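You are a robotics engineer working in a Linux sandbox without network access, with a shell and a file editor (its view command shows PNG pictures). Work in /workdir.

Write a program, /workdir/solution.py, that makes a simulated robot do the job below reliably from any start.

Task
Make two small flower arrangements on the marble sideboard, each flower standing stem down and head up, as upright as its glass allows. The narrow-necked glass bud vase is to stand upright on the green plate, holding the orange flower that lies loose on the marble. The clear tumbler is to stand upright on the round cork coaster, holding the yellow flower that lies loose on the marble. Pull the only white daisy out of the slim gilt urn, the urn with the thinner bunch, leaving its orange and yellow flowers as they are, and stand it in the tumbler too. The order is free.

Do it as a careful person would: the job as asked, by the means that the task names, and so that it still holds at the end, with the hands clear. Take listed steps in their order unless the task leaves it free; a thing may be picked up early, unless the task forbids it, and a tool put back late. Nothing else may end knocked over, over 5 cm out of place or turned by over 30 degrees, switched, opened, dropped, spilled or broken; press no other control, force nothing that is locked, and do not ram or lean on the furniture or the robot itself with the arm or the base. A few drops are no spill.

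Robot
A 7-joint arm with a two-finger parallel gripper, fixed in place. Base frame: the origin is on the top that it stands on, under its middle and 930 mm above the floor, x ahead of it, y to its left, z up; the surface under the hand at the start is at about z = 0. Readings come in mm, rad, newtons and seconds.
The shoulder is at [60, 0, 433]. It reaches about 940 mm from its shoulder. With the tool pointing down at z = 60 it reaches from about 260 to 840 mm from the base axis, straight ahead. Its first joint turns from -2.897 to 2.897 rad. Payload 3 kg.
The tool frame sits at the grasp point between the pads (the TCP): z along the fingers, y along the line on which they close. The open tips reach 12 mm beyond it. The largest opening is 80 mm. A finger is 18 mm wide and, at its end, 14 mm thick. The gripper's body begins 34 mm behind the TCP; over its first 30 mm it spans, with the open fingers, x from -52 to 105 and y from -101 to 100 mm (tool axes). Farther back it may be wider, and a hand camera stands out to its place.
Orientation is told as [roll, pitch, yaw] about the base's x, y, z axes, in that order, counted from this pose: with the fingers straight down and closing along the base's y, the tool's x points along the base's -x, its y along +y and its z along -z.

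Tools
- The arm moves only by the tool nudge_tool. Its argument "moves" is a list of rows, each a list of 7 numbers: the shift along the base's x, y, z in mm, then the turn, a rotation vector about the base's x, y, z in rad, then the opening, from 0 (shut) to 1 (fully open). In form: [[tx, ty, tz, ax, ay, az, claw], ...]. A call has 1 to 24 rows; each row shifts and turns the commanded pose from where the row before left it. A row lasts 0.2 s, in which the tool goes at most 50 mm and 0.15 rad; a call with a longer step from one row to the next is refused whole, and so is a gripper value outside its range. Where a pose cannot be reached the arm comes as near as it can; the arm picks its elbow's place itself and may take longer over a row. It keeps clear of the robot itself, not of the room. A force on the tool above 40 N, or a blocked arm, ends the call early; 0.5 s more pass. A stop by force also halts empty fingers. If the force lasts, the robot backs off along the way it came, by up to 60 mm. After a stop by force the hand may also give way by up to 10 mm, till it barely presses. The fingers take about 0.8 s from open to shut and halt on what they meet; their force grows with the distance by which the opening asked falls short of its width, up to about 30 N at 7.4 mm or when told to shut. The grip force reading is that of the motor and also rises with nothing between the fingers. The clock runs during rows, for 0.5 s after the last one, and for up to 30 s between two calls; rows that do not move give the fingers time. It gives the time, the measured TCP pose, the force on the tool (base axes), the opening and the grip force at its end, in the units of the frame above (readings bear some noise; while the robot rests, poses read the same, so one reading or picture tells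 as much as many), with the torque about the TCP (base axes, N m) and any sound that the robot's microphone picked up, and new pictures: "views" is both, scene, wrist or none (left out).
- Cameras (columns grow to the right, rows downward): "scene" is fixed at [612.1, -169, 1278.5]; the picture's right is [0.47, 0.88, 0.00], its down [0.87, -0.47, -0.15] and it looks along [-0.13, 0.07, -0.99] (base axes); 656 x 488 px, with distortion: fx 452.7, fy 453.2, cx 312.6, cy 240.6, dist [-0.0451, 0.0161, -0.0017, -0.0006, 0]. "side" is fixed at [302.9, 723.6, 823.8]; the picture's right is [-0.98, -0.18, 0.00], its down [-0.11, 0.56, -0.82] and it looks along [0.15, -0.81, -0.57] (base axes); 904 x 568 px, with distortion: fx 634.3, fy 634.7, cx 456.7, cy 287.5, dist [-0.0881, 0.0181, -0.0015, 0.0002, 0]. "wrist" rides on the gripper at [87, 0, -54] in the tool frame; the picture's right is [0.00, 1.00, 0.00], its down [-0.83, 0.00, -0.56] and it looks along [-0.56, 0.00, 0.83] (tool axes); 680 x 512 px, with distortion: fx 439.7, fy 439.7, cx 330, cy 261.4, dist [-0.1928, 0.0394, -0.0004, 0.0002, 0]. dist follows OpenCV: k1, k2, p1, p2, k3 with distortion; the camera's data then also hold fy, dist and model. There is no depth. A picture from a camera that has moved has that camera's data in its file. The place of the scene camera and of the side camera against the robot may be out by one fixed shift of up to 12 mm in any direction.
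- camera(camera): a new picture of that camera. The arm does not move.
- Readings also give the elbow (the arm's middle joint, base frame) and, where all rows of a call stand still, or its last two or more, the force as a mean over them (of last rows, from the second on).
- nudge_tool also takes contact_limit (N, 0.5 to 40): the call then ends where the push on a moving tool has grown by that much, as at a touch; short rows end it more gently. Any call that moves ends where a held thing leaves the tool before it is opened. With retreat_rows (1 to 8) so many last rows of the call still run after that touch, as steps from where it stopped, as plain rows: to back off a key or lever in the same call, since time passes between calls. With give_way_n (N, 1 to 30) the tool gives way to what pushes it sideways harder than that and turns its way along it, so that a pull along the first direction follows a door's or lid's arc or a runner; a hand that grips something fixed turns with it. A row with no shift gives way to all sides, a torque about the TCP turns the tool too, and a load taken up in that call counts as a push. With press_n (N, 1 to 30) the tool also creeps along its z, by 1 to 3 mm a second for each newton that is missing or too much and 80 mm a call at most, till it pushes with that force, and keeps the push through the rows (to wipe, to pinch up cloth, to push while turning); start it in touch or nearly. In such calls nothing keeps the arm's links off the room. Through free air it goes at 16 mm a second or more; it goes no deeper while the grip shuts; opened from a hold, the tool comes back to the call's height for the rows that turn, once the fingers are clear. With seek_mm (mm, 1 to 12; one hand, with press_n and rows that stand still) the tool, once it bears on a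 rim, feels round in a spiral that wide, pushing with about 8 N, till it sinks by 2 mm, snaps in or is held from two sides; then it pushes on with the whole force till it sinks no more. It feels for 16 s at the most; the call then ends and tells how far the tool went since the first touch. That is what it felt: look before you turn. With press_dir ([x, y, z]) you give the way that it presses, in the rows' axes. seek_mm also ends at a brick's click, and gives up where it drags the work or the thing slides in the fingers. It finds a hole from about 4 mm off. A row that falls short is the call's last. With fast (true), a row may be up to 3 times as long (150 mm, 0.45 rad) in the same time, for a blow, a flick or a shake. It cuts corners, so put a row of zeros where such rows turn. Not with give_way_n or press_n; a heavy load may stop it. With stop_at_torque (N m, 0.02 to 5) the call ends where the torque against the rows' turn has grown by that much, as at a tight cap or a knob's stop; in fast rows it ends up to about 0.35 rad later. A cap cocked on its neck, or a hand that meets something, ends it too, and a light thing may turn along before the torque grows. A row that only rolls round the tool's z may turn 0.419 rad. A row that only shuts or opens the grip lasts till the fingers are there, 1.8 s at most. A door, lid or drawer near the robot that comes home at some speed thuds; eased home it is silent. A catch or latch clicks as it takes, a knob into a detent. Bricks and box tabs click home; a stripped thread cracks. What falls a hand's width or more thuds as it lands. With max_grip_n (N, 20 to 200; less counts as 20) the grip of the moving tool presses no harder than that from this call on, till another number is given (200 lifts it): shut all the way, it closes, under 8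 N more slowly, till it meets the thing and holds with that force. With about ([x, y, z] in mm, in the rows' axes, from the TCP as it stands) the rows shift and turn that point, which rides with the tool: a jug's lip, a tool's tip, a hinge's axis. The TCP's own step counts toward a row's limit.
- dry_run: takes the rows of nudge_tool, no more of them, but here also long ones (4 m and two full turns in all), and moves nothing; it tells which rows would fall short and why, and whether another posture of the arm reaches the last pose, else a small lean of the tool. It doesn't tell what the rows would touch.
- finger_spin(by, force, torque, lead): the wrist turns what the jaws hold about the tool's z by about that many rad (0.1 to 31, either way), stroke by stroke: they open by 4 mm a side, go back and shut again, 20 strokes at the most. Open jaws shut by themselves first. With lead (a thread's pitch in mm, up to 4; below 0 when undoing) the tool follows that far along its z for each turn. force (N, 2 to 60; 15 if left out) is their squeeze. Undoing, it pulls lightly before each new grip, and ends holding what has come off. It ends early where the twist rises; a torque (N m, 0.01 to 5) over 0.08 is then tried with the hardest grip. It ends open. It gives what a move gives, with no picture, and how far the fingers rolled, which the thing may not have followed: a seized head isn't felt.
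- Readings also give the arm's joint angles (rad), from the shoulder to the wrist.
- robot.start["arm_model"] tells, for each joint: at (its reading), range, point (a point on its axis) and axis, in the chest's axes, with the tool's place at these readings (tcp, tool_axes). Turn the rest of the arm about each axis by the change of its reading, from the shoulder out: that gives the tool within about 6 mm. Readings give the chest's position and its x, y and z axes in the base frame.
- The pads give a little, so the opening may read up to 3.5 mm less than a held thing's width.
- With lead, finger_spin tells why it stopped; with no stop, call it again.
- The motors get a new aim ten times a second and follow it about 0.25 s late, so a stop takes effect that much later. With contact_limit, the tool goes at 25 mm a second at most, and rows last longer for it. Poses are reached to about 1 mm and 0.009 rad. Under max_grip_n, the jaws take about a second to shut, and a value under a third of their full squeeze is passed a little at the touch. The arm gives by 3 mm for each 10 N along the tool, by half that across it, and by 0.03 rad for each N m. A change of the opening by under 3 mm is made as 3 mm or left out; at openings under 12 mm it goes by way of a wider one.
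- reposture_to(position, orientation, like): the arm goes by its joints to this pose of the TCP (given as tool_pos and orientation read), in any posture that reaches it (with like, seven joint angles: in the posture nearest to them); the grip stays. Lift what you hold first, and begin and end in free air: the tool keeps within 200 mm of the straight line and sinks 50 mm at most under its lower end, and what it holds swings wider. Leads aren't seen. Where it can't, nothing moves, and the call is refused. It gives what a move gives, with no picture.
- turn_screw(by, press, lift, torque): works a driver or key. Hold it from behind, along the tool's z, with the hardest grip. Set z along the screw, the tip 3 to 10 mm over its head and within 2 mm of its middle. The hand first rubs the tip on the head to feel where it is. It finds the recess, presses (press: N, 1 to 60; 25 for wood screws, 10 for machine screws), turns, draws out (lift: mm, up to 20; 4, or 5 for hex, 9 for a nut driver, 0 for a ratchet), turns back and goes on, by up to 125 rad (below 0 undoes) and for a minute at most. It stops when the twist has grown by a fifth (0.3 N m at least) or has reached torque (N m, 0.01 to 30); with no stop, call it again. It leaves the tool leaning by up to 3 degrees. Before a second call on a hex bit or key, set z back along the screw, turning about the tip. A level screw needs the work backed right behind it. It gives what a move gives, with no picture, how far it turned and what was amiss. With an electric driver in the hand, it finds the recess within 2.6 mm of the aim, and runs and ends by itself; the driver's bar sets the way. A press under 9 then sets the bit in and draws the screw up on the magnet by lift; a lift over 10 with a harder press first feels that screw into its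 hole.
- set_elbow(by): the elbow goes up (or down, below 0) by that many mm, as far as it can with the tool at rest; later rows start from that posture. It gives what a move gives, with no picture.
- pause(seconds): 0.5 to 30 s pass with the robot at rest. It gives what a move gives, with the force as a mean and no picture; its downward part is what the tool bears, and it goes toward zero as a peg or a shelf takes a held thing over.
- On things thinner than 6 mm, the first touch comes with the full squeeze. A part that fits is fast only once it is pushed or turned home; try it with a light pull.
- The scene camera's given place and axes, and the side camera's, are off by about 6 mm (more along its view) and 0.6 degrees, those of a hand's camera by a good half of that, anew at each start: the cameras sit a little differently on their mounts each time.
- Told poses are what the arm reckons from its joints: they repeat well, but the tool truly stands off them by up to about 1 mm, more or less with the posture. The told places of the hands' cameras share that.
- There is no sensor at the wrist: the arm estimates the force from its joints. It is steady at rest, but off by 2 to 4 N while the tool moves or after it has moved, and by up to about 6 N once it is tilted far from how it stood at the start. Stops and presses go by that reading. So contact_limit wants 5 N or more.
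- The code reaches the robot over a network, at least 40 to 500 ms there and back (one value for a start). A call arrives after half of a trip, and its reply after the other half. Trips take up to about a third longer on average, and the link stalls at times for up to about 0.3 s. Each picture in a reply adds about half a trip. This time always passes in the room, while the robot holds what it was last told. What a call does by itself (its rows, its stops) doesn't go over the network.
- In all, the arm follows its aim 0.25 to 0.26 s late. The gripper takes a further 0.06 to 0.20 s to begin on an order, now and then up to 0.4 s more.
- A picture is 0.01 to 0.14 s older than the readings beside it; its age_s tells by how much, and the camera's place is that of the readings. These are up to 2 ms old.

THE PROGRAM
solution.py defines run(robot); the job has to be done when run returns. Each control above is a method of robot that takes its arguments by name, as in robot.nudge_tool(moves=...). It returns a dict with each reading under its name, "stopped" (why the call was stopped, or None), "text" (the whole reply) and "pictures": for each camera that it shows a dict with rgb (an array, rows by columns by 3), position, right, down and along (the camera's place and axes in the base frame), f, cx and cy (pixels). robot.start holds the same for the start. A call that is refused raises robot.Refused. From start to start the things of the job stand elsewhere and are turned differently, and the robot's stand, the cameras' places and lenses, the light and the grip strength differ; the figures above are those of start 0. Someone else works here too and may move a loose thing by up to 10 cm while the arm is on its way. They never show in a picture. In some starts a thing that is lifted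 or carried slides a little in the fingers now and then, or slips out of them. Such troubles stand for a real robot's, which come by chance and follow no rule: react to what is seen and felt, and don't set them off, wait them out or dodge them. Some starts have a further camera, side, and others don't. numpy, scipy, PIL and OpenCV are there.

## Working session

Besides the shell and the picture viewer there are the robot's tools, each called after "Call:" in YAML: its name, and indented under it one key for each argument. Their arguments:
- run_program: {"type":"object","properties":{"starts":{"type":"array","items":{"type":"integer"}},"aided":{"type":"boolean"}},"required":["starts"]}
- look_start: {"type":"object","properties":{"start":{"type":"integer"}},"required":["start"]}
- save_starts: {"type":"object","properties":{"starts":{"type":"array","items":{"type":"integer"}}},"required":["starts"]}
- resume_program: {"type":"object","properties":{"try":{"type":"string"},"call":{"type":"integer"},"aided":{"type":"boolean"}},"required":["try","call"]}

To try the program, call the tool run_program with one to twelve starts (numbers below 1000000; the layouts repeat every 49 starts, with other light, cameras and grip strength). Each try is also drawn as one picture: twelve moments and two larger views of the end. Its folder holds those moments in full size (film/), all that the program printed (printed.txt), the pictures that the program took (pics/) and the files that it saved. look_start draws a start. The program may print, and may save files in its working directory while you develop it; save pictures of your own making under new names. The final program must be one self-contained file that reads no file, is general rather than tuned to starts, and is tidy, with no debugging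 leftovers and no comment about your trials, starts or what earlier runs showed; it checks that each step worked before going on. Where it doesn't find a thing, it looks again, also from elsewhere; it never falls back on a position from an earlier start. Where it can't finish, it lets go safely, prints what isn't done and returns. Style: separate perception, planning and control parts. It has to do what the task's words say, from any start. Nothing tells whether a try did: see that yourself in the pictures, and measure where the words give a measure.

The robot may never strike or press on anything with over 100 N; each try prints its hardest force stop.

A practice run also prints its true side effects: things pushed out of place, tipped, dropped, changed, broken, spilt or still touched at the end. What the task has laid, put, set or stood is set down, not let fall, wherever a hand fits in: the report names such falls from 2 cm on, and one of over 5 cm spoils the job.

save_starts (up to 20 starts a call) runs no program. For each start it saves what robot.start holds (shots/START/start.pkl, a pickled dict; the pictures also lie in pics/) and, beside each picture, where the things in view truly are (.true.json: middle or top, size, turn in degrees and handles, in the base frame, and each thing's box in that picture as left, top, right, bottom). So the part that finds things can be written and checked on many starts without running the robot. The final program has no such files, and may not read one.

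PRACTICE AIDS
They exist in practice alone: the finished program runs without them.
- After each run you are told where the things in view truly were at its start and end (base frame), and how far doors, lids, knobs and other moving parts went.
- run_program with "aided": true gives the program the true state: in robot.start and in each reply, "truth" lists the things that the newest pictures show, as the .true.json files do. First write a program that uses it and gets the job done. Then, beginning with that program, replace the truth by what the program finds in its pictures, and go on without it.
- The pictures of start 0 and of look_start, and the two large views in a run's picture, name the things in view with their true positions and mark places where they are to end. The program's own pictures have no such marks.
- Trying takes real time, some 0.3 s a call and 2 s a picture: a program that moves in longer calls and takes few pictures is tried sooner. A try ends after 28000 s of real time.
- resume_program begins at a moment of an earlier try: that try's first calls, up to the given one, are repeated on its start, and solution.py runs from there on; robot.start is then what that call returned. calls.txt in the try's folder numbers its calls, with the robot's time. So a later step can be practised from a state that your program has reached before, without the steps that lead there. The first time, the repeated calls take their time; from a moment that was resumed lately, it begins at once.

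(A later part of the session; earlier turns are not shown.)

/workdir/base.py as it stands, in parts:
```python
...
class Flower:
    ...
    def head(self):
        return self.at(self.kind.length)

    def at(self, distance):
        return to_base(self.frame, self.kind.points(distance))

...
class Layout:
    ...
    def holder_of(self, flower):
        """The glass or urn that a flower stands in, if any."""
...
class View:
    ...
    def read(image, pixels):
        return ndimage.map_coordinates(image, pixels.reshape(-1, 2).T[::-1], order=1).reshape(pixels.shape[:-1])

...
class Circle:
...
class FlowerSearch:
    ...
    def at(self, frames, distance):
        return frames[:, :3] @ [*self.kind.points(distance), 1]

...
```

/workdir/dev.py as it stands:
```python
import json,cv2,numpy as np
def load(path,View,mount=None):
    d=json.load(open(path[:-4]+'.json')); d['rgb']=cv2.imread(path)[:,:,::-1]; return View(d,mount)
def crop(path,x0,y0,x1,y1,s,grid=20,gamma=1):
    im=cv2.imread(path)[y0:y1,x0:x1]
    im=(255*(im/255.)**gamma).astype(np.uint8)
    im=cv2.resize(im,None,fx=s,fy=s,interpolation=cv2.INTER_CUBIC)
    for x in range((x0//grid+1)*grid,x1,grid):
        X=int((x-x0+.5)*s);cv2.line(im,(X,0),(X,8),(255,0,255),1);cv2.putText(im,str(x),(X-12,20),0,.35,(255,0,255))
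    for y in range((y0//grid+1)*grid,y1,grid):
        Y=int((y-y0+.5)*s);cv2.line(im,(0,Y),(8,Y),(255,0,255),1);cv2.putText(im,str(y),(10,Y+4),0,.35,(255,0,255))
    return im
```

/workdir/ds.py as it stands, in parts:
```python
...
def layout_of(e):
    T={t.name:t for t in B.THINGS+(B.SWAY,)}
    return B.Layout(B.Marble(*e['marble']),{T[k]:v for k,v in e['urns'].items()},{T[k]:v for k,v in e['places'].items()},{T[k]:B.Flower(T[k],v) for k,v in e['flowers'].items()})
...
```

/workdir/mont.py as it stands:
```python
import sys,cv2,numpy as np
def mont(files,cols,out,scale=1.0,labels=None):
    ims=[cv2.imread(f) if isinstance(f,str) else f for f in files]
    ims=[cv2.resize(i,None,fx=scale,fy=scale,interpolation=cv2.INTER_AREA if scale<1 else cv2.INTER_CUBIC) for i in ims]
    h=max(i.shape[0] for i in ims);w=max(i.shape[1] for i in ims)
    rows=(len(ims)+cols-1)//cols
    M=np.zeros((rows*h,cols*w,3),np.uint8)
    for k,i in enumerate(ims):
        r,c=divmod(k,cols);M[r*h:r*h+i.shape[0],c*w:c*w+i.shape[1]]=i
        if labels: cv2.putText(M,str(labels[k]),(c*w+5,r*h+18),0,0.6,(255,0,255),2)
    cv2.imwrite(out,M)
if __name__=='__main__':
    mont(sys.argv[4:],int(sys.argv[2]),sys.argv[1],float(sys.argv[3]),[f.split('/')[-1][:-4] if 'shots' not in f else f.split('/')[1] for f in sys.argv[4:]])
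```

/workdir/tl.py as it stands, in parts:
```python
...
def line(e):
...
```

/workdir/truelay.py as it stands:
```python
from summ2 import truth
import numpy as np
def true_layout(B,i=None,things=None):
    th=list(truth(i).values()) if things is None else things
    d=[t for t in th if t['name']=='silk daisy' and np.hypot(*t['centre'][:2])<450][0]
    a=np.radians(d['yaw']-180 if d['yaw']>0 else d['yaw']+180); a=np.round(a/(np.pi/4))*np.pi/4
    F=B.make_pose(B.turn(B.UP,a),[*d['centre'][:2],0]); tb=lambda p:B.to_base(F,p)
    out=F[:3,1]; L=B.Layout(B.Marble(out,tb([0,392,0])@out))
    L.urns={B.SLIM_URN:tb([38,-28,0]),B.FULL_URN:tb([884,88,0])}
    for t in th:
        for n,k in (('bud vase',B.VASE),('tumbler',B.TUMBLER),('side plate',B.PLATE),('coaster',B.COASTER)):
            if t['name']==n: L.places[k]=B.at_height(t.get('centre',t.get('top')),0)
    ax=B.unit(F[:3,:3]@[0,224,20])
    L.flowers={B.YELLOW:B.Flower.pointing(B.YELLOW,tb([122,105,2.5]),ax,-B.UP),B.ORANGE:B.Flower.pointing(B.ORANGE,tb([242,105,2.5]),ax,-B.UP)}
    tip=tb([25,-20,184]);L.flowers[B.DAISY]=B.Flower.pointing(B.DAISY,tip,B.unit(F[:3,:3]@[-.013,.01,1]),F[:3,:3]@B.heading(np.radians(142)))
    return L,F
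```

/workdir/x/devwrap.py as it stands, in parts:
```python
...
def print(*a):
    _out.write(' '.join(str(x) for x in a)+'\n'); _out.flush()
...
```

```bash
cd /workdir && cat src/24_flowers.py src/28_observer.py
```

```text
# =============================================================================
# Perception: flowers
# =============================================================================

def in_ring(offsets, inner, outer):
    """Level offsets, made longer or shorter till they end within a ring."""
    offsets = offsets * [1, 1, 0]
    return unit(offsets) * np.clip(np.linalg.norm(offsets, axis=1, keepdims=True), inner, outer)


class FlowerSearch:
    """Finds a flower in some pictures by shaking many guesses and keeping those that match best.

    The flower stands in a holder (a glass or the slim urn) or, with none, lies on the marble.
    """

    def __init__(self, views, layout, kind, holder, about, known=()):
        self.views, self.layout, self.kind, self.holder = views, layout, kind, holder
        self.random = np.random.default_rng(2)
        self.scales = [float(view.mm_per_pixel(about)) for view in views]
        self.stems = [view.stems(scale) for view, scale in zip(views, self.scales)]
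        for view, scale, stems in zip(views, self.scales, self.stems):
            for other in known:
                line = view.project(other.at(np.linspace(0, other.kind.length, 20))).astype(np.int32)
                cv2.polylines(stems, [line], False, 0.0, int(2.6 * STEM_RADIUS / scale) + 2)

    def at(self, frames, distance):
        return frames[:, :3] @ [*self.kind.points(distance), 1]

    def at_rim(self, tips, axes):
        """Where stems pass the level of their glass's rim, from the middle of the rim."""
        tips = tips - self.layout.places[self.holder] - UP * self.holder.height
        return tips - axes * tips[:, 2:] / np.maximum(axes[:, 2:], 0.3)

    def settle(self, tips, axes, bends):
        """Frames (n, 4, 4) as near to the given tips, stems and bends as the flower can rest."""
        layout, kind = self.layout, self.kind
        if self.holder is None:
            bow, _, span = kind.points(kind.length)
            axes = unit(axes * [1, 1, 0])
            bends = unit(bends - axes * (axes * bends).sum(axis=1, keepdims=True))
            low, high = layout.surface(tips) + STEM_RADIUS, layout.surface(tips + axes * span) + RESTING_HEAD
            rise = np.maximum(high - low - bow * bends[:, 2], 0)[:, None] / span
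            tips, axes = np.column_stack([tips[:, :2], low]), axes * np.sqrt(1 - rise ** 2) + UP * rise
        else:
            floor, radius = layout.floor_of(self.holder)
            if self.holder is SLIM_URN:
                tips, axes = floor + in_ring(tips - floor, 0, radius), unit(UP + HOLDER_PLAY * unit(bends * [1, 1, 0]))
            else:       # the tip of a stem that lies low may have ridden up the wall
                tops = floor + in_ring(self.at_rim(tips, axes), 0, self.holder.radius - 2) + UP * self.holder.depth
                ridden = np.clip(tips[:, 2:] - floor[2], 0, 25) * (axes[:, 2:] < 0.8)
                tips = floor + in_ring(tips - floor, np.minimum(ridden, 1) * (radius - 3), radius + 1) + UP * ridden
                axes = unit(tops - tips)
        frames = np.tile(np.eye(4), (len(tips), 1, 1))
        across = unit(np.cross(axes, bends))
        frames[:, :3] = np.stack([np.cross(across, axes), across, axes, tips], axis=-1)
        return frames

    def standing_guesses(self, count=12000):
        """Random ways to stand in the holder."""
        (floor, radius), random = self.layout.floor_of(self.holder), self.random
        tips, tops, bends = (unit(random.normal(size=(count, 3)) * [1, 1, 0]) for _ in range(3))
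        tips = floor + tips * radius * random.random((count, 1)) ** 0.4
        if self.holder is SLIM_URN:
            return self.settle(tips, tops, bends)
        tops = floor + tops * (self.holder.radius - 4.5) + UP * self.holder.depth
        tips += UP * random.normal(size=(count, 1)).clip(0) * 10
        return self.settle(tips, unit(tops - tips), bends)

    def lying_guesses(self, count=60000):
        """Random ways to lie along lines through pairs of stem pixels on the marble."""
        spots = [np.zeros((0, 3))]
        for view, stems in zip(self.views, self.stems):
            rays = view.rays(np.argwhere(stems * view.open > 0.6)[::2, ::-1])
            rays = rays[rays[:, 2] < -0.2]
            spots.append(view.eye + rays * (10 - view.eye[2]) / rays[:, 2:])
        spots = np.vstack(spots)
        spots = spots[self.layout.marble.holds(spots, 20) & (np.linalg.norm(spots, axis=1) < WORK_LENGTH)]
        first, second = spots[self.random.integers(len(spots), size=(2, count))] if len(spots) else np.zeros((2, 1, 3))
        spare = self.kind.length - LEAF_DEPTH - np.linalg.norm(second - first, axis=1)
        keep = np.flatnonzero((spare > 0) & (spare < 130))[:12000]
        axes = unit(second - first)[keep]
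        tips = first[keep] - axes * (spare[keep] * self.random.random(len(keep)))[:, None]
        return self.settle(tips, axes, self.random.normal(size=axes.shape))

    def shaken(self, frames, spread, copies):
        frames = np.repeat(frames, copies, axis=0)
        shake = self.random.normal(size=(4, len(frames), 3)) * spread * self.random.random((len(frames), 1))
        axes, pivot = frames[:, :3, 2], self.kind.points(self.kind.length)
        bends = frames[:, :3, 0] + shake[2] / 8
        rolled = self.settle(frames[:, :3, 3], axes, bends)
        tips = frames[:, :3, 3] + (frames[:, :3, :3] - rolled[:, :3, :3]) @ pivot * (self.holder is SLIM_URN)
        tips += shake[0] + axes * shake[3][:, :1] * 2 * (self.holder is None)
        return self.settle(tips, unit(axes * 170 + shake[1] - shake[0]), bends)

    def on_disc(self, view, scale, frames, sigma):
        discs = view.discs[np.abs(np.log(view.discs[:, 2] * scale / DISC_RADIUS)) < 0.7, :2]
        tops = view.project(self.at(frames, DAISY.length + DISC_RISE))
        away = np.linalg.norm(tops[:, None] - discs, axis=-1).min(axis=1, keepdims=True, initial=1e3) * scale
        return 1 / (1 + (away / (1.5 * sigma)) ** 2)

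    def matches(self, frames, blur):
        """How well the stems, heads and tips of frames match the pictures, blurred by so many mm."""
        kind, total, weight = self.kind, 0, 1e-3
        first = 100.0 if self.holder is SLIM_URN else 4.0
        parts = [kind.points(np.linspace(first, kind.length - LEAF_DEPTH - 6, 18)),
                 kind.ring(kind.length, 22.0, 6), kind.ring(kind.length - 18, 7.0, 3),
                 kind.points(np.array([1.0, -1.0]) * max(blur, 2.0))]
        points = np.einsum('nij,mj->nmi', frames[:, :3, :3], np.vstack(parts)) + frames[:, None, :3, 3]
        cuts = np.cumsum([len(part) for part in parts[:-1]])
        for view, scale, stems in zip(self.views, self.scales, self.stems):
            sigma = max(blur, 2.0, 0.9 * scale)
            pixels = view.project(points)
            stem, head, leaves, tip = np.split(pixels, cuts, axis=1)
            soft = blurred(stems, sigma / scale)
            ridges = soft - blurred(stems, (2.5 * sigma + 3) / scale)
            on_stem = np.tanh(view.read(ridges, stem) * (0.35 + 0.75 * sigma)) / 0.76
            on_head = view.read(blurred(view.petal, max(blur, 4.0) / scale), head)
            on_leaves = view.read(blurred(np.maximum(view.petal, ramp(view.light, 0.45, 0.25)), 4.0 / scale), leaves)
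            on_tip = view.read(soft, tip) * [1, -1] * max(1.0, 0.45 * sigma) * 2
            seen = np.split(view.read(view.open, pixels), cuts, axis=1)
            seen[3] = seen[3].min(axis=1, keepdims=True)
            if kind is DAISY:       # known by its disc or, from behind, by leaves without coloured petals
                on_disc = self.on_disc(view, scale, frames, sigma)
                behind = on_leaves.mean(axis=1, keepdims=True) * ramp(on_head.mean(axis=1, keepdims=True), 0.3, 0.1)
                on_head = np.maximum(on_disc, 0.65 * behind * (self.holder is not SLIM_URN))
                seen[1] = np.maximum(seen[2].min(axis=1, keepdims=True), on_disc)
            found = (on_stem, on_head, on_leaves, on_tip)
            total = total + view.trust * np.array([(on * part).mean(axis=1) for on, part in zip(found, seen)])
            weight = weight + view.trust * np.array([0.2 + 0.8 * part.mean(axis=1) for part in seen])
        return total / weight

    def scores(self, frames, blur):
        weights = {None: [1.0, 0.3, 0.15, 0.25], SLIM_URN: [1.0, 2.0, 0.0, 0.0]}.get(self.holder, [1.0, 0.5, 0.1, 0.1])
        scores = weights @ self.matches(frames, blur)
        if self.holder is SLIM_URN:     # its stems bend away from its axis
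            out = unit((self.at(frames, self.kind.length) - self.layout.urns[SLIM_URN]) * [1, 1, 0])
            scores -= 3 * (1 - (out * frames[:, :3, 0]).sum(axis=1))
        elif self.holder:               # a stem mostly rests on the rim and on the floor
            out = np.linalg.norm(self.at_rim(frames[:, :3, 3], frames[:, :3, 2]), axis=1)
            ridden = frames[:, 2, 3] - self.layout.floor_of(self.holder)[0][2]
            scores -= 0.05 * ramp(self.holder.radius - out, 5.5, 10.0) + 0.004 * ridden
        else:                           # the marble's edges look like stems
            scores -= ~self.layout.marble.holds(self.at(frames, self.kind.knee), 30)
        return scores

    def best(self, frames):
        """The best flower that comes of some first guesses, and how well its stem and its head match."""
        if not len(frames):
            return None, 0.0, 0.0
        for blur in (7.0, 5.0, 3.5, 2.5, 1.6, 1.0, 0.5):
            kept = frames[np.argsort(-self.scores(frames, blur))[:int(20 + 15 * blur)]]
            frames = np.concatenate([kept, self.shaken(kept, blur, 1500 // len(kept))])
        frame = frames[np.argmax(self.scores(frames, 0.5))]
        stem, head = self.matches(frame[None], 0.5)[:2, 0]
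        return Flower(self.kind, frame), float(stem), float(head)


def petal_hue(views, flower):
    """The hue of a marigold's petals in the picture that shows most of them."""
    hue, most = 0.0, 0.0
    for view in views:
        spot = np.zeros(view.open.shape, np.uint8)
        cv2.fillConvexPoly(spot, view.hull(ball_points(flower.head, HEAD_RADIUS)), 1)
        petals = spot * view.open * view.petal > 0.9
        area = petals.sum() * view.mm_per_pixel(flower.head) ** 2 * view.trust
        if area > most:
            hue, most = float(np.median(view.hsv[0][petals])), area
    return hue


# =============================================================================
# Perception: keeping the layout up to date
# =============================================================================

THINGS = (SLIM_URN, FULL_URN, PLATE, COASTER, VASE, TUMBLER, DAISY, YELLOW, ORANGE)
FROM_AFAR, FROM_NEAR = 0.1, 0.3     # how well a flower's stem has to match
HUE_BETWEEN = 38.5                  # between orange and yellow petals
CLOSE_BY, SHIFTED = 30.0, 130.0     # how far off a thing is looked for: as measured, and as someone may have moved it


def is_plain(circle, thing):
    """Whether a circle can be trusted by itself: veins in the marble may look like a part of the vase's rim."""
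    return thing is not VASE or circle.share > 0.72


def may_be(kind, hue):
    """Whether a marigold of some hue may be of a kind; the backs of its petals look redder than their faces."""
    return hue > HUE_BETWEEN - 1.5 if kind is YELLOW else hue < HUE_BETWEEN + 1.5


class Observer:
    """Holds the layout and changes it by what pictures show."""

    def __init__(self):
        self.layout, self.mount, self.sightings = Layout(), Mount(), {}

    @property
    def missing(self):
        return [thing for thing in THINGS if not self.layout.knows(thing) and thing is not self.layout.held]

    def forget(self, *things):
        for thing in things:
            for table in (self.layout.urns, self.layout.places, self.layout.flowers, self.sightings):
                table.pop(thing, None)

    def disturb(self, glass):
        """Takes note that a glass may be nudged, so that earlier sights no longer tell its exact place."""
        for thing in (glass, SUPPORT[glass]):
            self.sightings.pop(thing, None)

    def past_urns(self, views, up_to=np.inf):
        """Some views without the parts of the urns that are up to so far from the camera."""
        outlines = urn_outlines(self.layout)
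        return [view.without(body for body in outlines if norm(body.mean(axis=0) - view.eye) < up_to) for view in views]

    def note(self, thing, view, circle):
        """Takes in one sight of a round thing; the last few sights of it, unmoved, give its place."""
        places, sightings = self.layout.places, self.sightings.get(thing)
        if view.mount is None:
            places.setdefault(thing, circle.centre - UP * thing.height)
            return
        sight = Sightings(circle.centre[2], [view.told], [unit(to_local(view.pose, circle.centre))])
        if sightings and level_gap(circle.centre, places[thing]) < self.mount.leeway(sightings, sight):
            sightings.poses += sight.poses
            sightings.rays += sight.rays
        else:
            self.sightings[thing] = sight
            self.mount.series += [sight] * (thing is not COASTER)   # its edge has no sharp height
        self.mount.adjust()
        for known, sightings in self.sightings.items():
            hits, weights = sightings.hits(self.mount.pose)
            places[known] = at_height(np.average(hits[-3:], 0, weights[-3:] ** 2), sightings.height - known.height)

    def spot(self, thing, view, reach=CLOSE_BY):
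        """Measures a round thing within reach of its believed place, and tells whether it was seen."""
        place = self.layout.places[thing]
        for limit in sorted({CLOSE_BY, reach}):
            before = norm(place + UP * thing.height - view.eye) if limit == CLOSE_BY and thing in SUPPORT else np.inf
            circle = find_circle(self.past_urns([view], before)[0], thing, self.layout, place, limit)
            if circle and (limit == CLOSE_BY or is_plain(circle, thing)):
                self.note(thing, view, circle)
                return True
        return False

    def lies_still(self, support, view):
        """Whether the colour of a half hidden support fits its believed place about as well as any near it."""
        chart = Chart.around(self.layout.places[support], 3 * support.radius, support.radius / 16)
        colour, seen = chart.lay(view, view.glaze if support is PLATE else view.cork, support.height)
        evidence = ((colour > 0.35) - np.float32(0.35)) * seen
        fit = filtered(evidence, chart.ring(-chart.pitch, 0.94 * support.radius))
        return fit[48, 48] > fit[16:81, 16:81].max() - 0.08

    def search_round(self, thing, views):
        circles = [find_circle(view, thing, self.layout) for view in views]
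        found = [(circle, view) for circle, view in zip(circles, views) if circle and is_plain(circle, thing)]
        if found:
            circle, best = max(found, key=lambda pair: pair[0].share + 0.3 * pair[1].trust)
            self.note(thing, best, circle)
            for view in views:
                if view is not best and view.mount:
                    self.spot(thing, view)

    def match_flower(self, kind, views, holder, least, others, near=None):
        """A flower of some shape in a holder or lying, maybe near a guess, apart from other flowers."""
        if holder is not SLIM_URN:
            heads = [ball_points(other.head, HEAD_RADIUS) for other in others if kind is not DAISY]
            views = [view.without(heads) for view in self.past_urns(views)]
        layout = self.layout
        about = near.head if near else layout.floor_of(holder)[0] + UP * 180 if holder else layout.marble.along * 450
        search = FlowerSearch(views, layout, kind, holder, about, others)
        if holder:
            guesses = search.standing_guesses()
        else:
            guesses = search.shaken(near.frame[None], 15.0, 5000) if near else search.lying_guesses()
        flower, stem, head = search.best(guesses)
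        hidden_stem = holder is SLIM_URN
        return flower if head > least + 0.1 and (stem > least or hidden_stem) else None

    def measure_flower(self, kind, views, holder):
        """Measures a flower from near, in a holder or else lying, and tells whether it was seen."""
        flowers = self.layout.flowers
        others = [flower for flower in flowers.values() if flower.kind is not kind]
        if holder:
            flower = self.match_flower(kind, views, holder, FROM_NEAR, others)
        else:
            flower = (self.match_flower(kind, views, None, FROM_NEAR, others, flowers[kind])
                      or self.match_flower(kind, views[-1:], None, FROM_NEAR, others))
            if flower and kind is not DAISY and not may_be(kind, petal_hue(views, flower)):
                return False
        if flower:
            flowers[kind] = flower
        return flower is not None

    def shows_flower(self, flower, view):
        """Whether a picture from close by shows a flower where it is believed to be."""
        search = FlowerSearch([view], self.layout, flower.kind, self.layout.holder_of(flower), flower.head)
        stem, head = search.matches(flower.frame[None], 4.0)[:2, 0]
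        return head > 0.25 and (stem > 0.2 or flower.kind is DAISY)

    def search_flowers(self, views):
        flowers = self.layout.flowers
        for kind, holder in ((DAISY, SLIM_URN), (DAISY, TUMBLER), (YELLOW, TUMBLER), (ORANGE, VASE), (DAISY, None)):
            if kind in self.missing and (holder is None or self.layout.knows(holder)):
                if flower := self.match_flower(kind, views, holder, FROM_AFAR, flowers.values()):
                    flowers[kind] = flower
        wanted, lying = [kind for kind in (ORANGE, YELLOW) if kind in self.missing], []
        for kind in wanted:
            if flower := self.match_flower(kind, views, None, FROM_AFAR, [*flowers.values(), *lying]):
                lying.append(flower)
        hues = [petal_hue(views, flower) for flower in lying]
        for flower, hue in zip(lying, hues):
            kind = wanted[-1] if hue > (np.mean(hues) if len(hues) == 2 else HUE_BETWEEN) else wanted[0]
            if may_be(kind, hue):
                flowers[kind] = Flower(kind, flower.frame)

    def survey(self, views):
        """Searches some pictures for all that is missing."""
        layout = self.layout
        layout.marble = layout.marble or find_marble(views)
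        for urn in (SLIM_URN, FULL_URN):
            if not layout.knows(urn):
                place = find_urn(views, layout.marble, urn, layout.urns.values()) if layout.marble else None
                if place is None:
                    return
                layout.urns[urn] = place
        for thing in self.missing:
            if isinstance(thing, Round):
                self.search_round(thing, self.past_urns(views))
        self.search_flowers(views)
```

```bash
cd /workdir && sed -n 70,175p runs/042_start112/dev.txt | cut -c1-170; cat ds.py | head -80; cat x/devwrap.py
```

```text
   [24 follow_flower<approach_glass] t 144 open 2.2
      track [0. 0. 0. 0. 0.] 0.27 tilt 0.7 true tilt 1 off [  1.9 -27.7 -20.4]
   [25 look<locate] t 151 open 2.2
      spot tumbler True [ 378.3 -640.2    6. ] err [1.3 0.8]
   [26 follow_flower<approach_glass] t 152 open 2.2
      track [0. 0. 0. 0. 0.] 0.25 tilt 54.1 true tilt 54 off [ 14.9 -30.2  10.9]
   [27 follow_flower<approach_glass] t 162 open 2.2
      track [0. 0. 0. 0. 0.] 0.26 tilt 39.1 true tilt 39 off [34.2  7.8  1.8]
# LOSE white daisy at [ 236.1 -678.3  279.3]
Setback: a move ended early (the held thing left the tool).
search  t 173 cpu 21 mount [-1.1  3.   1.8 -0.5  0.6 -0.2]
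   [28 surveys<search] t 181 open 31.8
   [29 surveys<search] t 182 open 31.8
   [30 surveys<search] t 184 open 31.8
      match white daisy slim urn 3 0.63 0.00 tilt 0.9 tip [-38.4  -1.4   0. ] 
      match white daisy tumbler 3 0.23 0.02 tilt 30.2 tip [21.5 -4.4  0. ] 
      match white daisy None 3 0.59 0.60 tilt 90.0 tip [ 142.1 -365.3    2.5] true tilt 85 off [-17.9 -20.3 -10.5]
inspect tumbler t 184 cpu 23 mount [-1.1  3.   1.8 -0.5  0.6 -0.2]
   [31 look<locate] t 191 open 31.8
      spot tumbler True [ 378.5 -640.2    6. ] err [1.5 0.8]
   [32 look<locate] t 197 open 31.8
      spot tumbler True [ 378.4 -640.3    6. ] err [1.4 0.7]
      spot cork coaster True [ 379.7 -640.4    0. ] err [1.7 0.6]
      spot cork coaster True [ 379.2 -640.6    0. ] err [1.2 0.4]
pick_flower white daisy t 197 cpu 23 mount [-1.1  3.   1.8 -0.5  0.6 -0.2]
      begin a place to look from cost 2.6 posture off 0.02
   [33 look<study] t 200 open 31.8
      begin a place to look from cost 4.4 posture off 0.11
   [34 look<study] t 204 open 31.8
      match white daisy None 2 0.76 0.61 tilt 90.0 tip [ 152.  -357.4    2.5] true tilt 85 off [-12.3  -8.3 -10.5]
Setback: no way was found to take the white daisy.
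pick_flower white daisy t 204 cpu 24 mount [-1.1  3.   1.8 -0.5  0.6 -0.2]
      begin a place to look from cost 3.0 posture off 0.21
   [35 look<study] t 208 open 31.8
      begin a place to look from cost 5.0 posture off 0.27
   [36 look<study] t 215 open 31.8
      match white daisy None 2 0.71 0.61 tilt 90.0 tip [ 151.7 -358.4    2.5] true tilt 85 off [-12.9  -8.8 -10.5]
Setback: no way was found to take the white daisy.
pick_flower white daisy t 215 cpu 25 mount [-1.1  3.   1.8 -0.5  0.6 -0.2]
      begin a place to look from cost 3.1 posture off 0.18
   [37 look<study] t 225 open 31.8
      begin a place to look from cost 5.0 posture off 0.22
   [38 look<study] t 234 open 31.8
      match white daisy None 2 0.71 0.62 tilt 90.0 tip [ 151.8 -357.9    2.5] true tilt 85 off [-12.8  -8.5 -10.5]
Setback: no way was found to take the white daisy.
pick_flower white daisy t 234 cpu 26 mount [-1.1  3.   1.8 -0.5  0.6 -0.2]
      begin a place to look from cost 3.1 posture off 0.12
   [39 look<study] t 242 open 31.8
      begin a place to look from cost 5.0 posture off 0.08
   [40 look<study] t 250 open 31.8
      match white daisy None 2 0.69 0.61 tilt 90.0 tip [ 151.9 -358.     2.5] true tilt 85 off [-12.8  -8.5 -10.5]
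Setback: no way was found to take the white daisy.
pick_flower white daisy t 250 cpu 27 mount [-1.1  3.   1.8 -0.5  0.6 -0.2]
      begin a place to look from cost 3.1 posture off 0.01
   [41 look<study] t 259 open 31.8
      begin a place to look from cost 5.0 posture off 0.29
   [42 look<study] t 266 open 31.8
      match white daisy None 2 0.71 0.62 tilt 90.0 tip [ 151.7 -358.3    2.5] true tilt 85 off [-12.8  -9.  -10.5]
Setback: no way was found to take the white daisy.
pick_flower yellow flower t 266 cpu 28 mount [-1.1  3.   1.8 -0.5  0.6 -0.2]
      begin a place to look from cost 2.9 posture off 0.01
   [43 look<study] t 273 open 31.8
      match yellow flower None 1 0.20 0.02 tilt 84.8 tip [ 238.2 -274.8    2.5] 
      match yellow flower None 1 0.94 0.00 tilt 84.8 tip [ 245.9 -431.9    2.5] 
      begin a place to look from cost 5.1 posture off 0.06
   [44 look<study] t 279 open 31.8
      match yellow flower None 2 0.01 0.57 tilt 84.8 tip [ 161.4 -352.5    2.5] true tilt 85 off [-1.5 -5.3 -0.2]
      match yellow flower None 1 0.97 0.49 tilt 84.8 tip [ 246.8 -431.7    2.5] true tilt 85 off [-0.4 -0.4 -0.2]
Setback: no way was found to take the yellow flower.
pick_flower yellow flower t 279 cpu 30 mount [-1.1  3.   1.8 -0.5  0.6 -0.2]
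      begin a place to look from cost 2.7 posture off 0.02
   [45 look<study] t 284 open 31.8
      match yellow flower None 1 0.92 0.28 tilt 84.8 tip [ 245.7 -431.4    2.5] true tilt 85 off [-0.8 -0.6 -0.2]
      match yellow flower None 1 0.93 0.28 tilt 84.8 tip [ 245.8 -431.3    2.5] true tilt 85 off [-0.7 -0.6 -0.2]
      begin a place to look from cost 5.1 posture off 0.01
   [46 look<study] t 291 open 31.8
      match yellow flower None 2 0.83 0.36 tilt 84.8 tip [ 245.8 -431.8    2.5] true tilt 85 off [-0.9 -0.8 -0.2]
      match yellow flower None 1 0.90 0.46 tilt 84.8 tip [ 245.6 -432.7    2.5] true tilt 85 off [-1.6 -1.3 -0.2]
Setback: no way was found to take the yellow flower.
pick_flower yellow flower t 291 cpu 33 mount [-1.1  3.   1.8 -0.5  0.6 -0.2]
      begin a place to look from cost 2.7 posture off 0.04
   [47 look<study] t 297 open 31.8
      match yellow flower None 1 0.92 0.28 tilt 84.8 tip [ 245.2 -432.     2.5] true tilt 85 off [-1.4 -1.1 -0.2]
      match yellow flower None 1 0.93 0.29 tilt 84.8 tip [ 245.1 -431.8    2.5] true tilt 85 off [-1.4 -1.1 -0.2]
      begin a place to look from cost 5.1 posture off 0.16
   [48 look<study] t 304 open 31.8
      match yellow flower None 2 0.89 0.36 tilt 84.8 tip [ 245.5 -431.9    2.5] true tilt 85 off [-1.1 -1.  -0.2]
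      match yellow flower None 1 0.94 0.49 tilt 84.8 tip [ 246.  -432.5    2.5] true tilt 85 off [-1.2 -1.1 -0.2]
Setback: no way was found to take the yellow flower.
pick_flower yellow flower t 304 cpu 35 mount [-1.1  3.   1.8 -0.5  0.6 -0.2]
      begin a place to look from cost 2.7 posture off 0.01
   [49 look<study] t 310 open 31.8
      match yellow flower None 1 0.93 0.32 tilt 84.8 tip [ 245.6 -431.8    2.5] true tilt 85 off [-1.  -0.9 -0.2]
      match yellow flower None 1 0.94 0.32 tilt 84.8 tip [ 245.5 -431.7    2.5] true tilt 85 off [-1.1 -0.8 -0.2]
      begin a place to look from cost 5.0 posture off 0.08
   [50 look<study] t 316 open 31.8
      match yellow flower None 2 0.90 0.39 tilt 84.8 tip [ 245.6 -432.2    2.5] true tilt 85 off [-1.2 -1.1 -0.2]
      match yellow flower None 1 0.94 0.48 tilt 84.8 tip [ 246.1 -432.5    2.5] true tilt 85 off [-1.  -1.1 -0.2]
Setback: no way was found to take the yellow flower.
pick_flower yellow flower t 316 cpu 37 mount [-1.1  3.   1.8 -0.5  0.6 -0.2]
      begin a place to look from cost 2.7 posture off 0.01
   [51 look<study] t 323 open 31.8
      match yellow flower None 1 0.93 0.32 tilt 84.8 tip [ 245.8 -431.8    2.5] true tilt 85 off [-0.9 -0.8 -0.2]
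      match yellow flower None 1 0.94 0.32 tilt 84.8 tip [ 245.8 -431.7    2.5] true tilt 85 off [-0.9 -0.8 -0.2]
      begin a place to look from cost 5.0 posture off 0.06
   [52 look<study] t 329 open 31.8
import base as B, numpy as np, cv2, glob, pickle, time, lg
from dev import load
from truelay import true_layout
np.set_printoptions(precision=1,suppress=True,linewidth=220)
def shot_view(i,cam='scene'):
    s=pickle.load(open(f'shots/{i}/start.pkl','rb')); v=B.View(s['pictures'][cam]); return v.without(B.robot_outline(np.array(s['joint angles']),80))
def view(e,mount=None):
    v=load(e['file'],B.View,(mount or B.Mount()) if e['camera']=='wrist' else None)
    if 'joints' in e: q=e['joints']
    else:
        P=B.postures(e['pose']); q=P[np.argmin(np.abs(P[:,2])+0.3*np.abs(P[:,4]))]
    return v.without(B.robot_outline(q,e['opening']))
RUNS=['runs/017_start%d'%i for i in range(1,7)]+['runs/016_start1','runs/016_start2']
def num(r): return int(r.split('start')[1])
SURV=[r for r in sorted(glob.glob('runs/018_start*'),key=num)]+RUNS[:6]
def survey_views(r,mount=None):
    log=lg.read(r); seen={}
    for e in log:
        if e['label'][:5] in('looko','scene') and e['label'] not in seen: seen[e['label']]=e
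    return [view(e,mount) for e in seen.values()]
def true_mount(r):
    m=B.Mount(); m.error=pickle.load(open('mounts.pkl','rb'))[r]; m.pose=m.correction(m.error); return m
def show(v,gain=170,gamma=1.0):
    return (255*np.clip(v.rgb*gain/255,0,1)**gamma).astype(np.uint8)[:,:,::-1].copy()
def dots(im,v,pts,col=(255,0,255),s=1,off=(0,0)):
    for p in v.project(np.atleast_2d(pts)): cv2.circle(im,tuple(((p-off+.5)*s).astype(int)),1,col,-1)
def zoom(v,centre,half,size=460,gamma=1.0):
    c=v.project(centre); h=int(half/v.mm_per_pixel(centre)); im=show(v,gamma=gamma); off=c.astype(int)-h
    im=cv2.copyMakeBorder(im,900,900,900,900,0)[off[1]+900:off[1]+900+2*h,off[0]+900:off[0]+900+2*h]; s=size/(2*h)
    return cv2.resize(im,(size,size),interpolation=cv2.INTER_CUBIC),dict(s=s,off=off)
def layout_of(e):
    T={t.name:t for t in B.THINGS+(B.SWAY,)}
    return B.Layout(B.Marble(*e['marble']),{T[k]:v for k,v in e['urns'].items()},{T[k]:v for k,v in e['places'].items()},{T[k]:B.Flower(T[k],v) for k,v in e['flowers'].items()})
def obs(e):
    o=B.Observer(); o.layout=layout_of(e); o.mount.error=e['mount']; o.mount.pose=o.mount.correction(e['mount']); return o
def leg_gaps(m): return [round(float(B.hand_clearance(B.to_base(l.pose,l.hand.balls[:,:3]),l.room,l.hand))) for l in m.legs]


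# ---- development logging ----
import pickle, sys, time, traceback
np.set_printoptions(precision=1,suppress=True,linewidth=220)
_out=open('dev.txt','w'); _log=[]; _true={}; _J=[None]
def print(*a):
    _out.write(' '.join(str(x) for x in a)+'\n'); _out.flush()
def _t(): return _J[0].arm.reading['time_s']
def _truth(r):
    t=r.get('truth') if hasattr(r,'get') else None
    return [] if t is None else t['things'] if isinstance(t,dict) else t
_KEEP=('bud vase','tumbler','side plate','coaster','silk daisy','spare silk marigold')
_pic=Arm.picture
def _picture(self,camera):
    p=_pic(self,camera); f=sys._getframe(2); names=[]
    while f and f.f_code.co_name not in('_attempt','run'): names.append(f.f_code.co_name); f=f.f_back
    names=[n for n in names if n not in('attempt','wrapped')]
    if _J[0] is None: _J[0]=sys._getframe(1).f_locals['self']
    j=_J[0]; th=[t for t in _truth(self.reading) if t['name'] in _KEEP]
    _log.append(dict(label=f'{len(_log)} '+'<'.join(names[:2]),camera=camera,pose=self.pose,opening=self.opening,joints=self.joints,things=th,t=_t(),
        held=j.layout.held and j.layout.held.name,flower=None if j.flower is None else j.flower.frame,mount=j.observer.mount.error.copy(),
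        marble=j.layout.marble and (j.layout.marble.outward,j.layout.marble.front),urns={k.name:v for k,v in j.layout.urns.items()},places={k.name:v for k,v in j.layout.places.items()},flowers={k.name:v.frame for k,v in j.layout.flowers.items()}))
    print(f'   [{_log[-1]["label"]}] t {_t():.0f} open {self.opening}')
    for t in th:
        if t['name'] in _KEEP[:4] and ('centre' in t or t['name'] in _KEEP[2:4]):
            c=np.array(t.get('centre',t.get('top')),float); old=_true.get(t['name']); _true[t['name']]=c
            if j.layout.held and j.layout.held.name==t['name']: print('      true in hand',to_local(self.pose,c),'tilt',t.get('tilt'))
            elif old is not None and level_gap(old,c)>2.5: print('      CHANGED',t['name'],old,'->',c,t.get('tilt'))
    return p
Arm.picture=_picture
def _wrap(cls,name,show):
    f=getattr(cls,name)
    def wrapped(self,*a,**k):
        r=f(self,*a,**k); show(self,r,*a,**k); return r
    setattr(cls,name,wrapped)
_N={VASE:'bud vase',TUMBLER:'tumbler',PLATE:'side plate',COASTER:'coaster'}
def _deg(f): return round(np.degrees(angle_between(f.axis,UP)),1)
def _near(p):
    th=[t for t in _log[-1]['things'] if 'silk' in t['name'] and 'centre' in t]
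    if not th: return ''
    t=min(th,key=lambda t:norm(t['centre']-p)); return f"true tilt {t.get('tilt')} off {p-t['centre']}"
_wrap(Observer,'spot',lambda s,r,thing,view,reach=0: print('      spot',thing.name,r,s.layout.places[thing],'err',(s.layout.places[thing]-_true[_N[thing]])[:2] if _N[thing] in _true else ''))
_wrap(Observer,'lies_still',lambda s,r,*a: print('      lies_still',r))
_wrap(Observer,'shows_flower',lambda s,r,*a: print('      shows_flower',r))
_wrap(FlowerSearch,'best',lambda s,r,*a: print('      match',s.kind.name,s.holder and s.holder.name,len(s.views),f'{r[1]:.2f} {r[2]:.2f}',*(() if r[0] is None else ('tilt',_deg(r[0]),'tip',r[0].tip-(s.layout.floor_of(s.holder)[0] if s.holder else 0),_near(r[0].at(114.5)) if r[2]>.2 else ''))))
_wrap(HeadTracker,'follow',lambda s,r,*a: print('      track',s.slide*[1,1,57.3,57.3,100],f'{s.matches(a[0],edge_field(a[0],s.held.kind),s.slide[None])[0]:.2f} tilt',r and _deg(r.moved(_J[0].arm.pose)),r and _near(r.moved(_J[0].arm.pose).at(114.5))))
_wrap(Arm,'touch',lambda s,r,*a: print('      touch',r,'short',round(norm(a[0][:3,3]-s.pose[:3,3]),1),s.reading['stopped'],s.reading['ft_force']))
_wrap(Looker,'begin',lambda s,r,m,what: (m.cost>2.5 or np.abs(s.arm.joints-m.joints).max()>.15) and print('      begin',what,f'cost {m.cost:.1f} posture off {np.abs(s.arm.joints-m.joints).max():.2f}'))
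_att=Job.attempt
def _attempt(self,method,thing):
    print(f'{method.__name__} {getattr(thing,"name","")} t {_t():.0f} cpu {time.process_time():.0f} mount {self.observer.mount.error*[1,1,1,57,57,57]}')
    _att(self,method,thing)
Job.attempt=_attempt
def run(robot):
    j=Job(robot)
    try: j.run()
    except Exception: print(traceback.format_exc())
    finally: print('END t',_t()); pickle.dump(_log,open('log.pkl','wb'))
```

View /workdir/runs/042_start112/film.png

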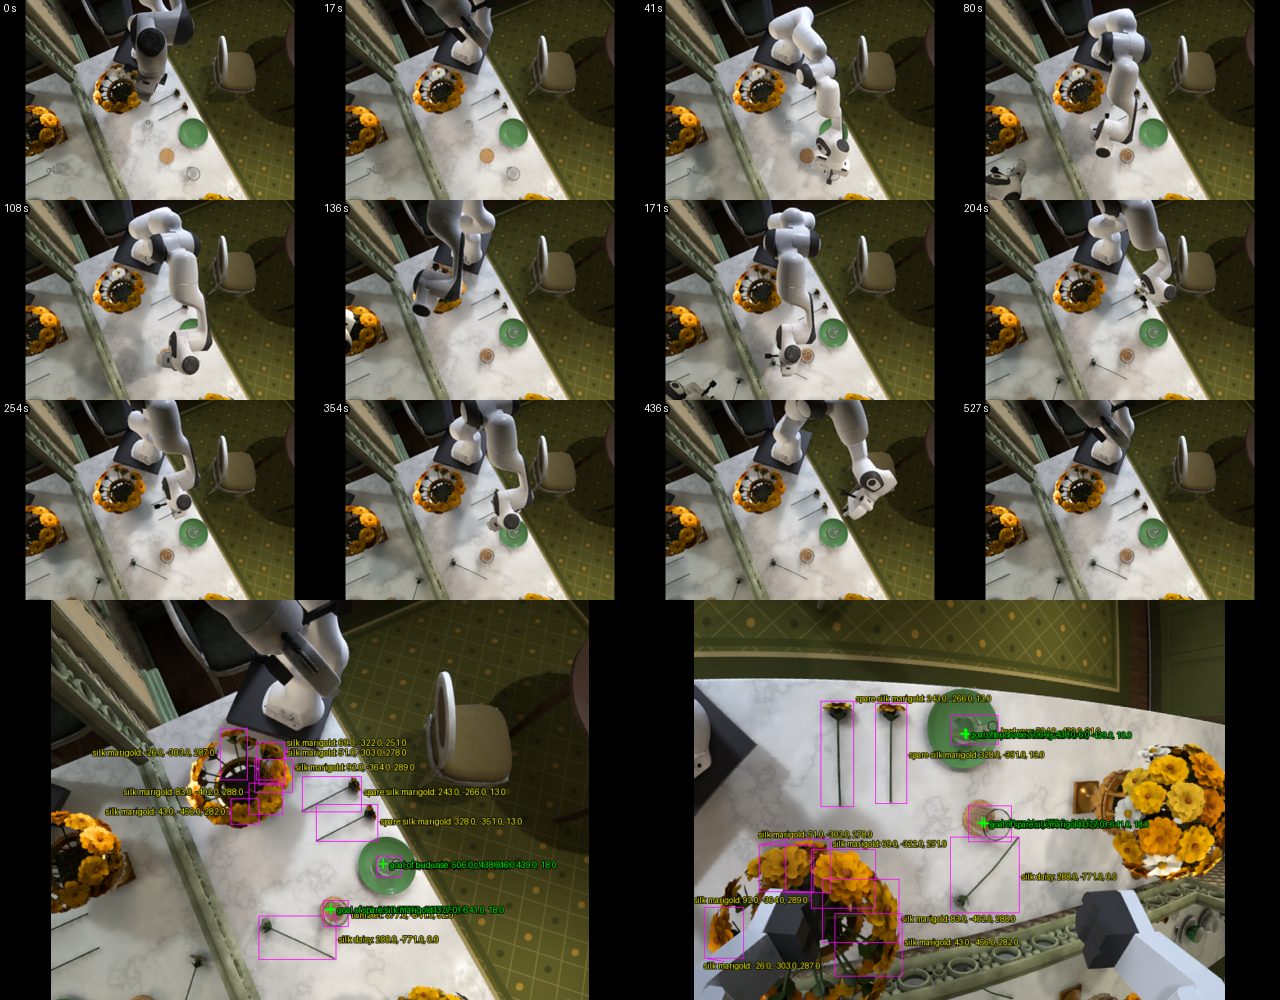

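```bash
cd /workdir && cat > t40.py <<'E'
from ds import *
import matplotlib; matplotlib.use('Agg'); import matplotlib.pyplot as plt
cases=[('runs/042_start113','yellow flower'),('runs/042_start114','white daisy'),('runs/042_start116','yellow flower'),('runs/042_start117','yellow flower')]
fig,ax=plt.subplots(2,2,figsize=(13,13))
for a,(r,name) in zip(ax.flat,cases):
    log=lg.read(r); e=[e for e in log if name in e['flowers']][-1]; L=layout_of(e)
    for k,p in [*L.urns.items(),*L.places.items()]:
        for ring in k.rings: a.add_patch(plt.Circle(p[:2],ring[1]+ring[4],fill=False))
    for k,f in L.flowers.items():
        P=f.at(np.linspace(0,k.length,9)); a.plot(P[:,0],P[:,1]); a.add_patch(plt.Circle(f.head[:2],33,fill=False,color='r'))
        if k.name==name: print(r,f.tip,f.head,L.holder_of(f))
    m=L.marble
    for d in (m.front,m.back,m.back+62):
        P=np.array([m.outward*d+m.along*s for s in (-300,1100)]); a.plot(P[:,0],P[:,1],'k')
    a.set_aspect('equal'); a.set_xlim(-200,900); a.set_ylim(-1000,100); a.set_title(r)
plt.tight_layout(); plt.savefig('v.png',dpi=70)
E
python t40.py 2>&1 | tail; python -c "
from mont import mont
import glob
mont([sorted(glob.glob(f'runs/042_start{k}/film/*'))[-1] for k in (113,114,116,117)],2,'v2.png',0.8)"; ls runs/042_start113/film
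```

```text
Traceback (most recent call last):
  File "/workdir/t40.py", line 2, in <module>
    import matplotlib; matplotlib.use('Agg'); import matplotlib.pyplot as plt
    ^^^^^^^^^^^^^^^^^
ModuleNotFoundError: No module named 'matplotlib'
00_0s.png
01_21s.png
02_50s.png
03_76s.png
04_104s.png
05_132s.png
06_179s.png
07_226s.png
08_284s.png
09_333s.png
10_434s.png
11_528s.png
```

```bash
cd /workdir && cat > plan_pic.py <<'E'
from ds import *
def plan_pic(L,title='',size=560,extra=()):
    im=np.full((size,size,3),255,np.uint8); s=size/1150
    px=lambda p:(int((p[0]+200)*s),int((100-p[1])*s))
    for k,p in [*L.urns.items(),*L.places.items()]:
        for ring in k.rings: cv2.circle(im,px(p),int((ring[1]+ring[4])*s),(0,0,0),1)
    col={B.DAISY:(160,160,160),B.YELLOW:(0,200,220),B.ORANGE:(0,100,255)}
    for f in [*L.flowers.values(),*extra]:
        P=f.at(np.linspace(0,f.kind.length,9)); cv2.polylines(im,[np.array([px(p) for p in P])],False,(0,100,0),2); cv2.circle(im,px(f.head),int(33*s),col[f.kind],2)
    m=L.marble
    for d in (m.front,m.back,m.back+62): cv2.line(im,*[px(m.outward*d+m.along*t) for t in (-300,1300)],(0,0,0),1)
    cv2.circle(im,px([0,0]),4,(0,0,255),-1); cv2.putText(im,title,(200,20),0,0.5,(0,0,0)); return im
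E
cat > t40.py <<'E'
from plan_pic import *
cases=[('runs/042_start113','yellow flower'),('runs/042_start114','white daisy'),('runs/042_start116','yellow flower'),('runs/042_start117','yellow flower')]
ims=[]
for r,name in cases:
    log=lg.read(r); e=[e for e in log if name in e['flowers']][-1]; L=layout_of(e)
    for k,f in L.flowers.items():
        if k.name==name: print(r,f.tip,f.head,L.holder_of(f))
    ims.append(plan_pic(L,r))
cv2.imwrite('v.png',np.vstack([np.hstack(ims[:2]),np.hstack(ims[2:])]))
E
python t40.py 2>&1 | tail
```

```text
runs/042_start113 [ 129.  -885.9    2.5] [ 246.  -698.2   22.5] None
runs/042_start114 [ 528.  -763.2    2.5] [ 286.1 -668.8   22.5] None
runs/042_start116 [  78.7 -592.3    2.5] [ 299.  -572.6   22.5] None
runs/042_start117 [ 155.2 -773.6    2.5] [ 227.1 -564.5   22.5] None
```

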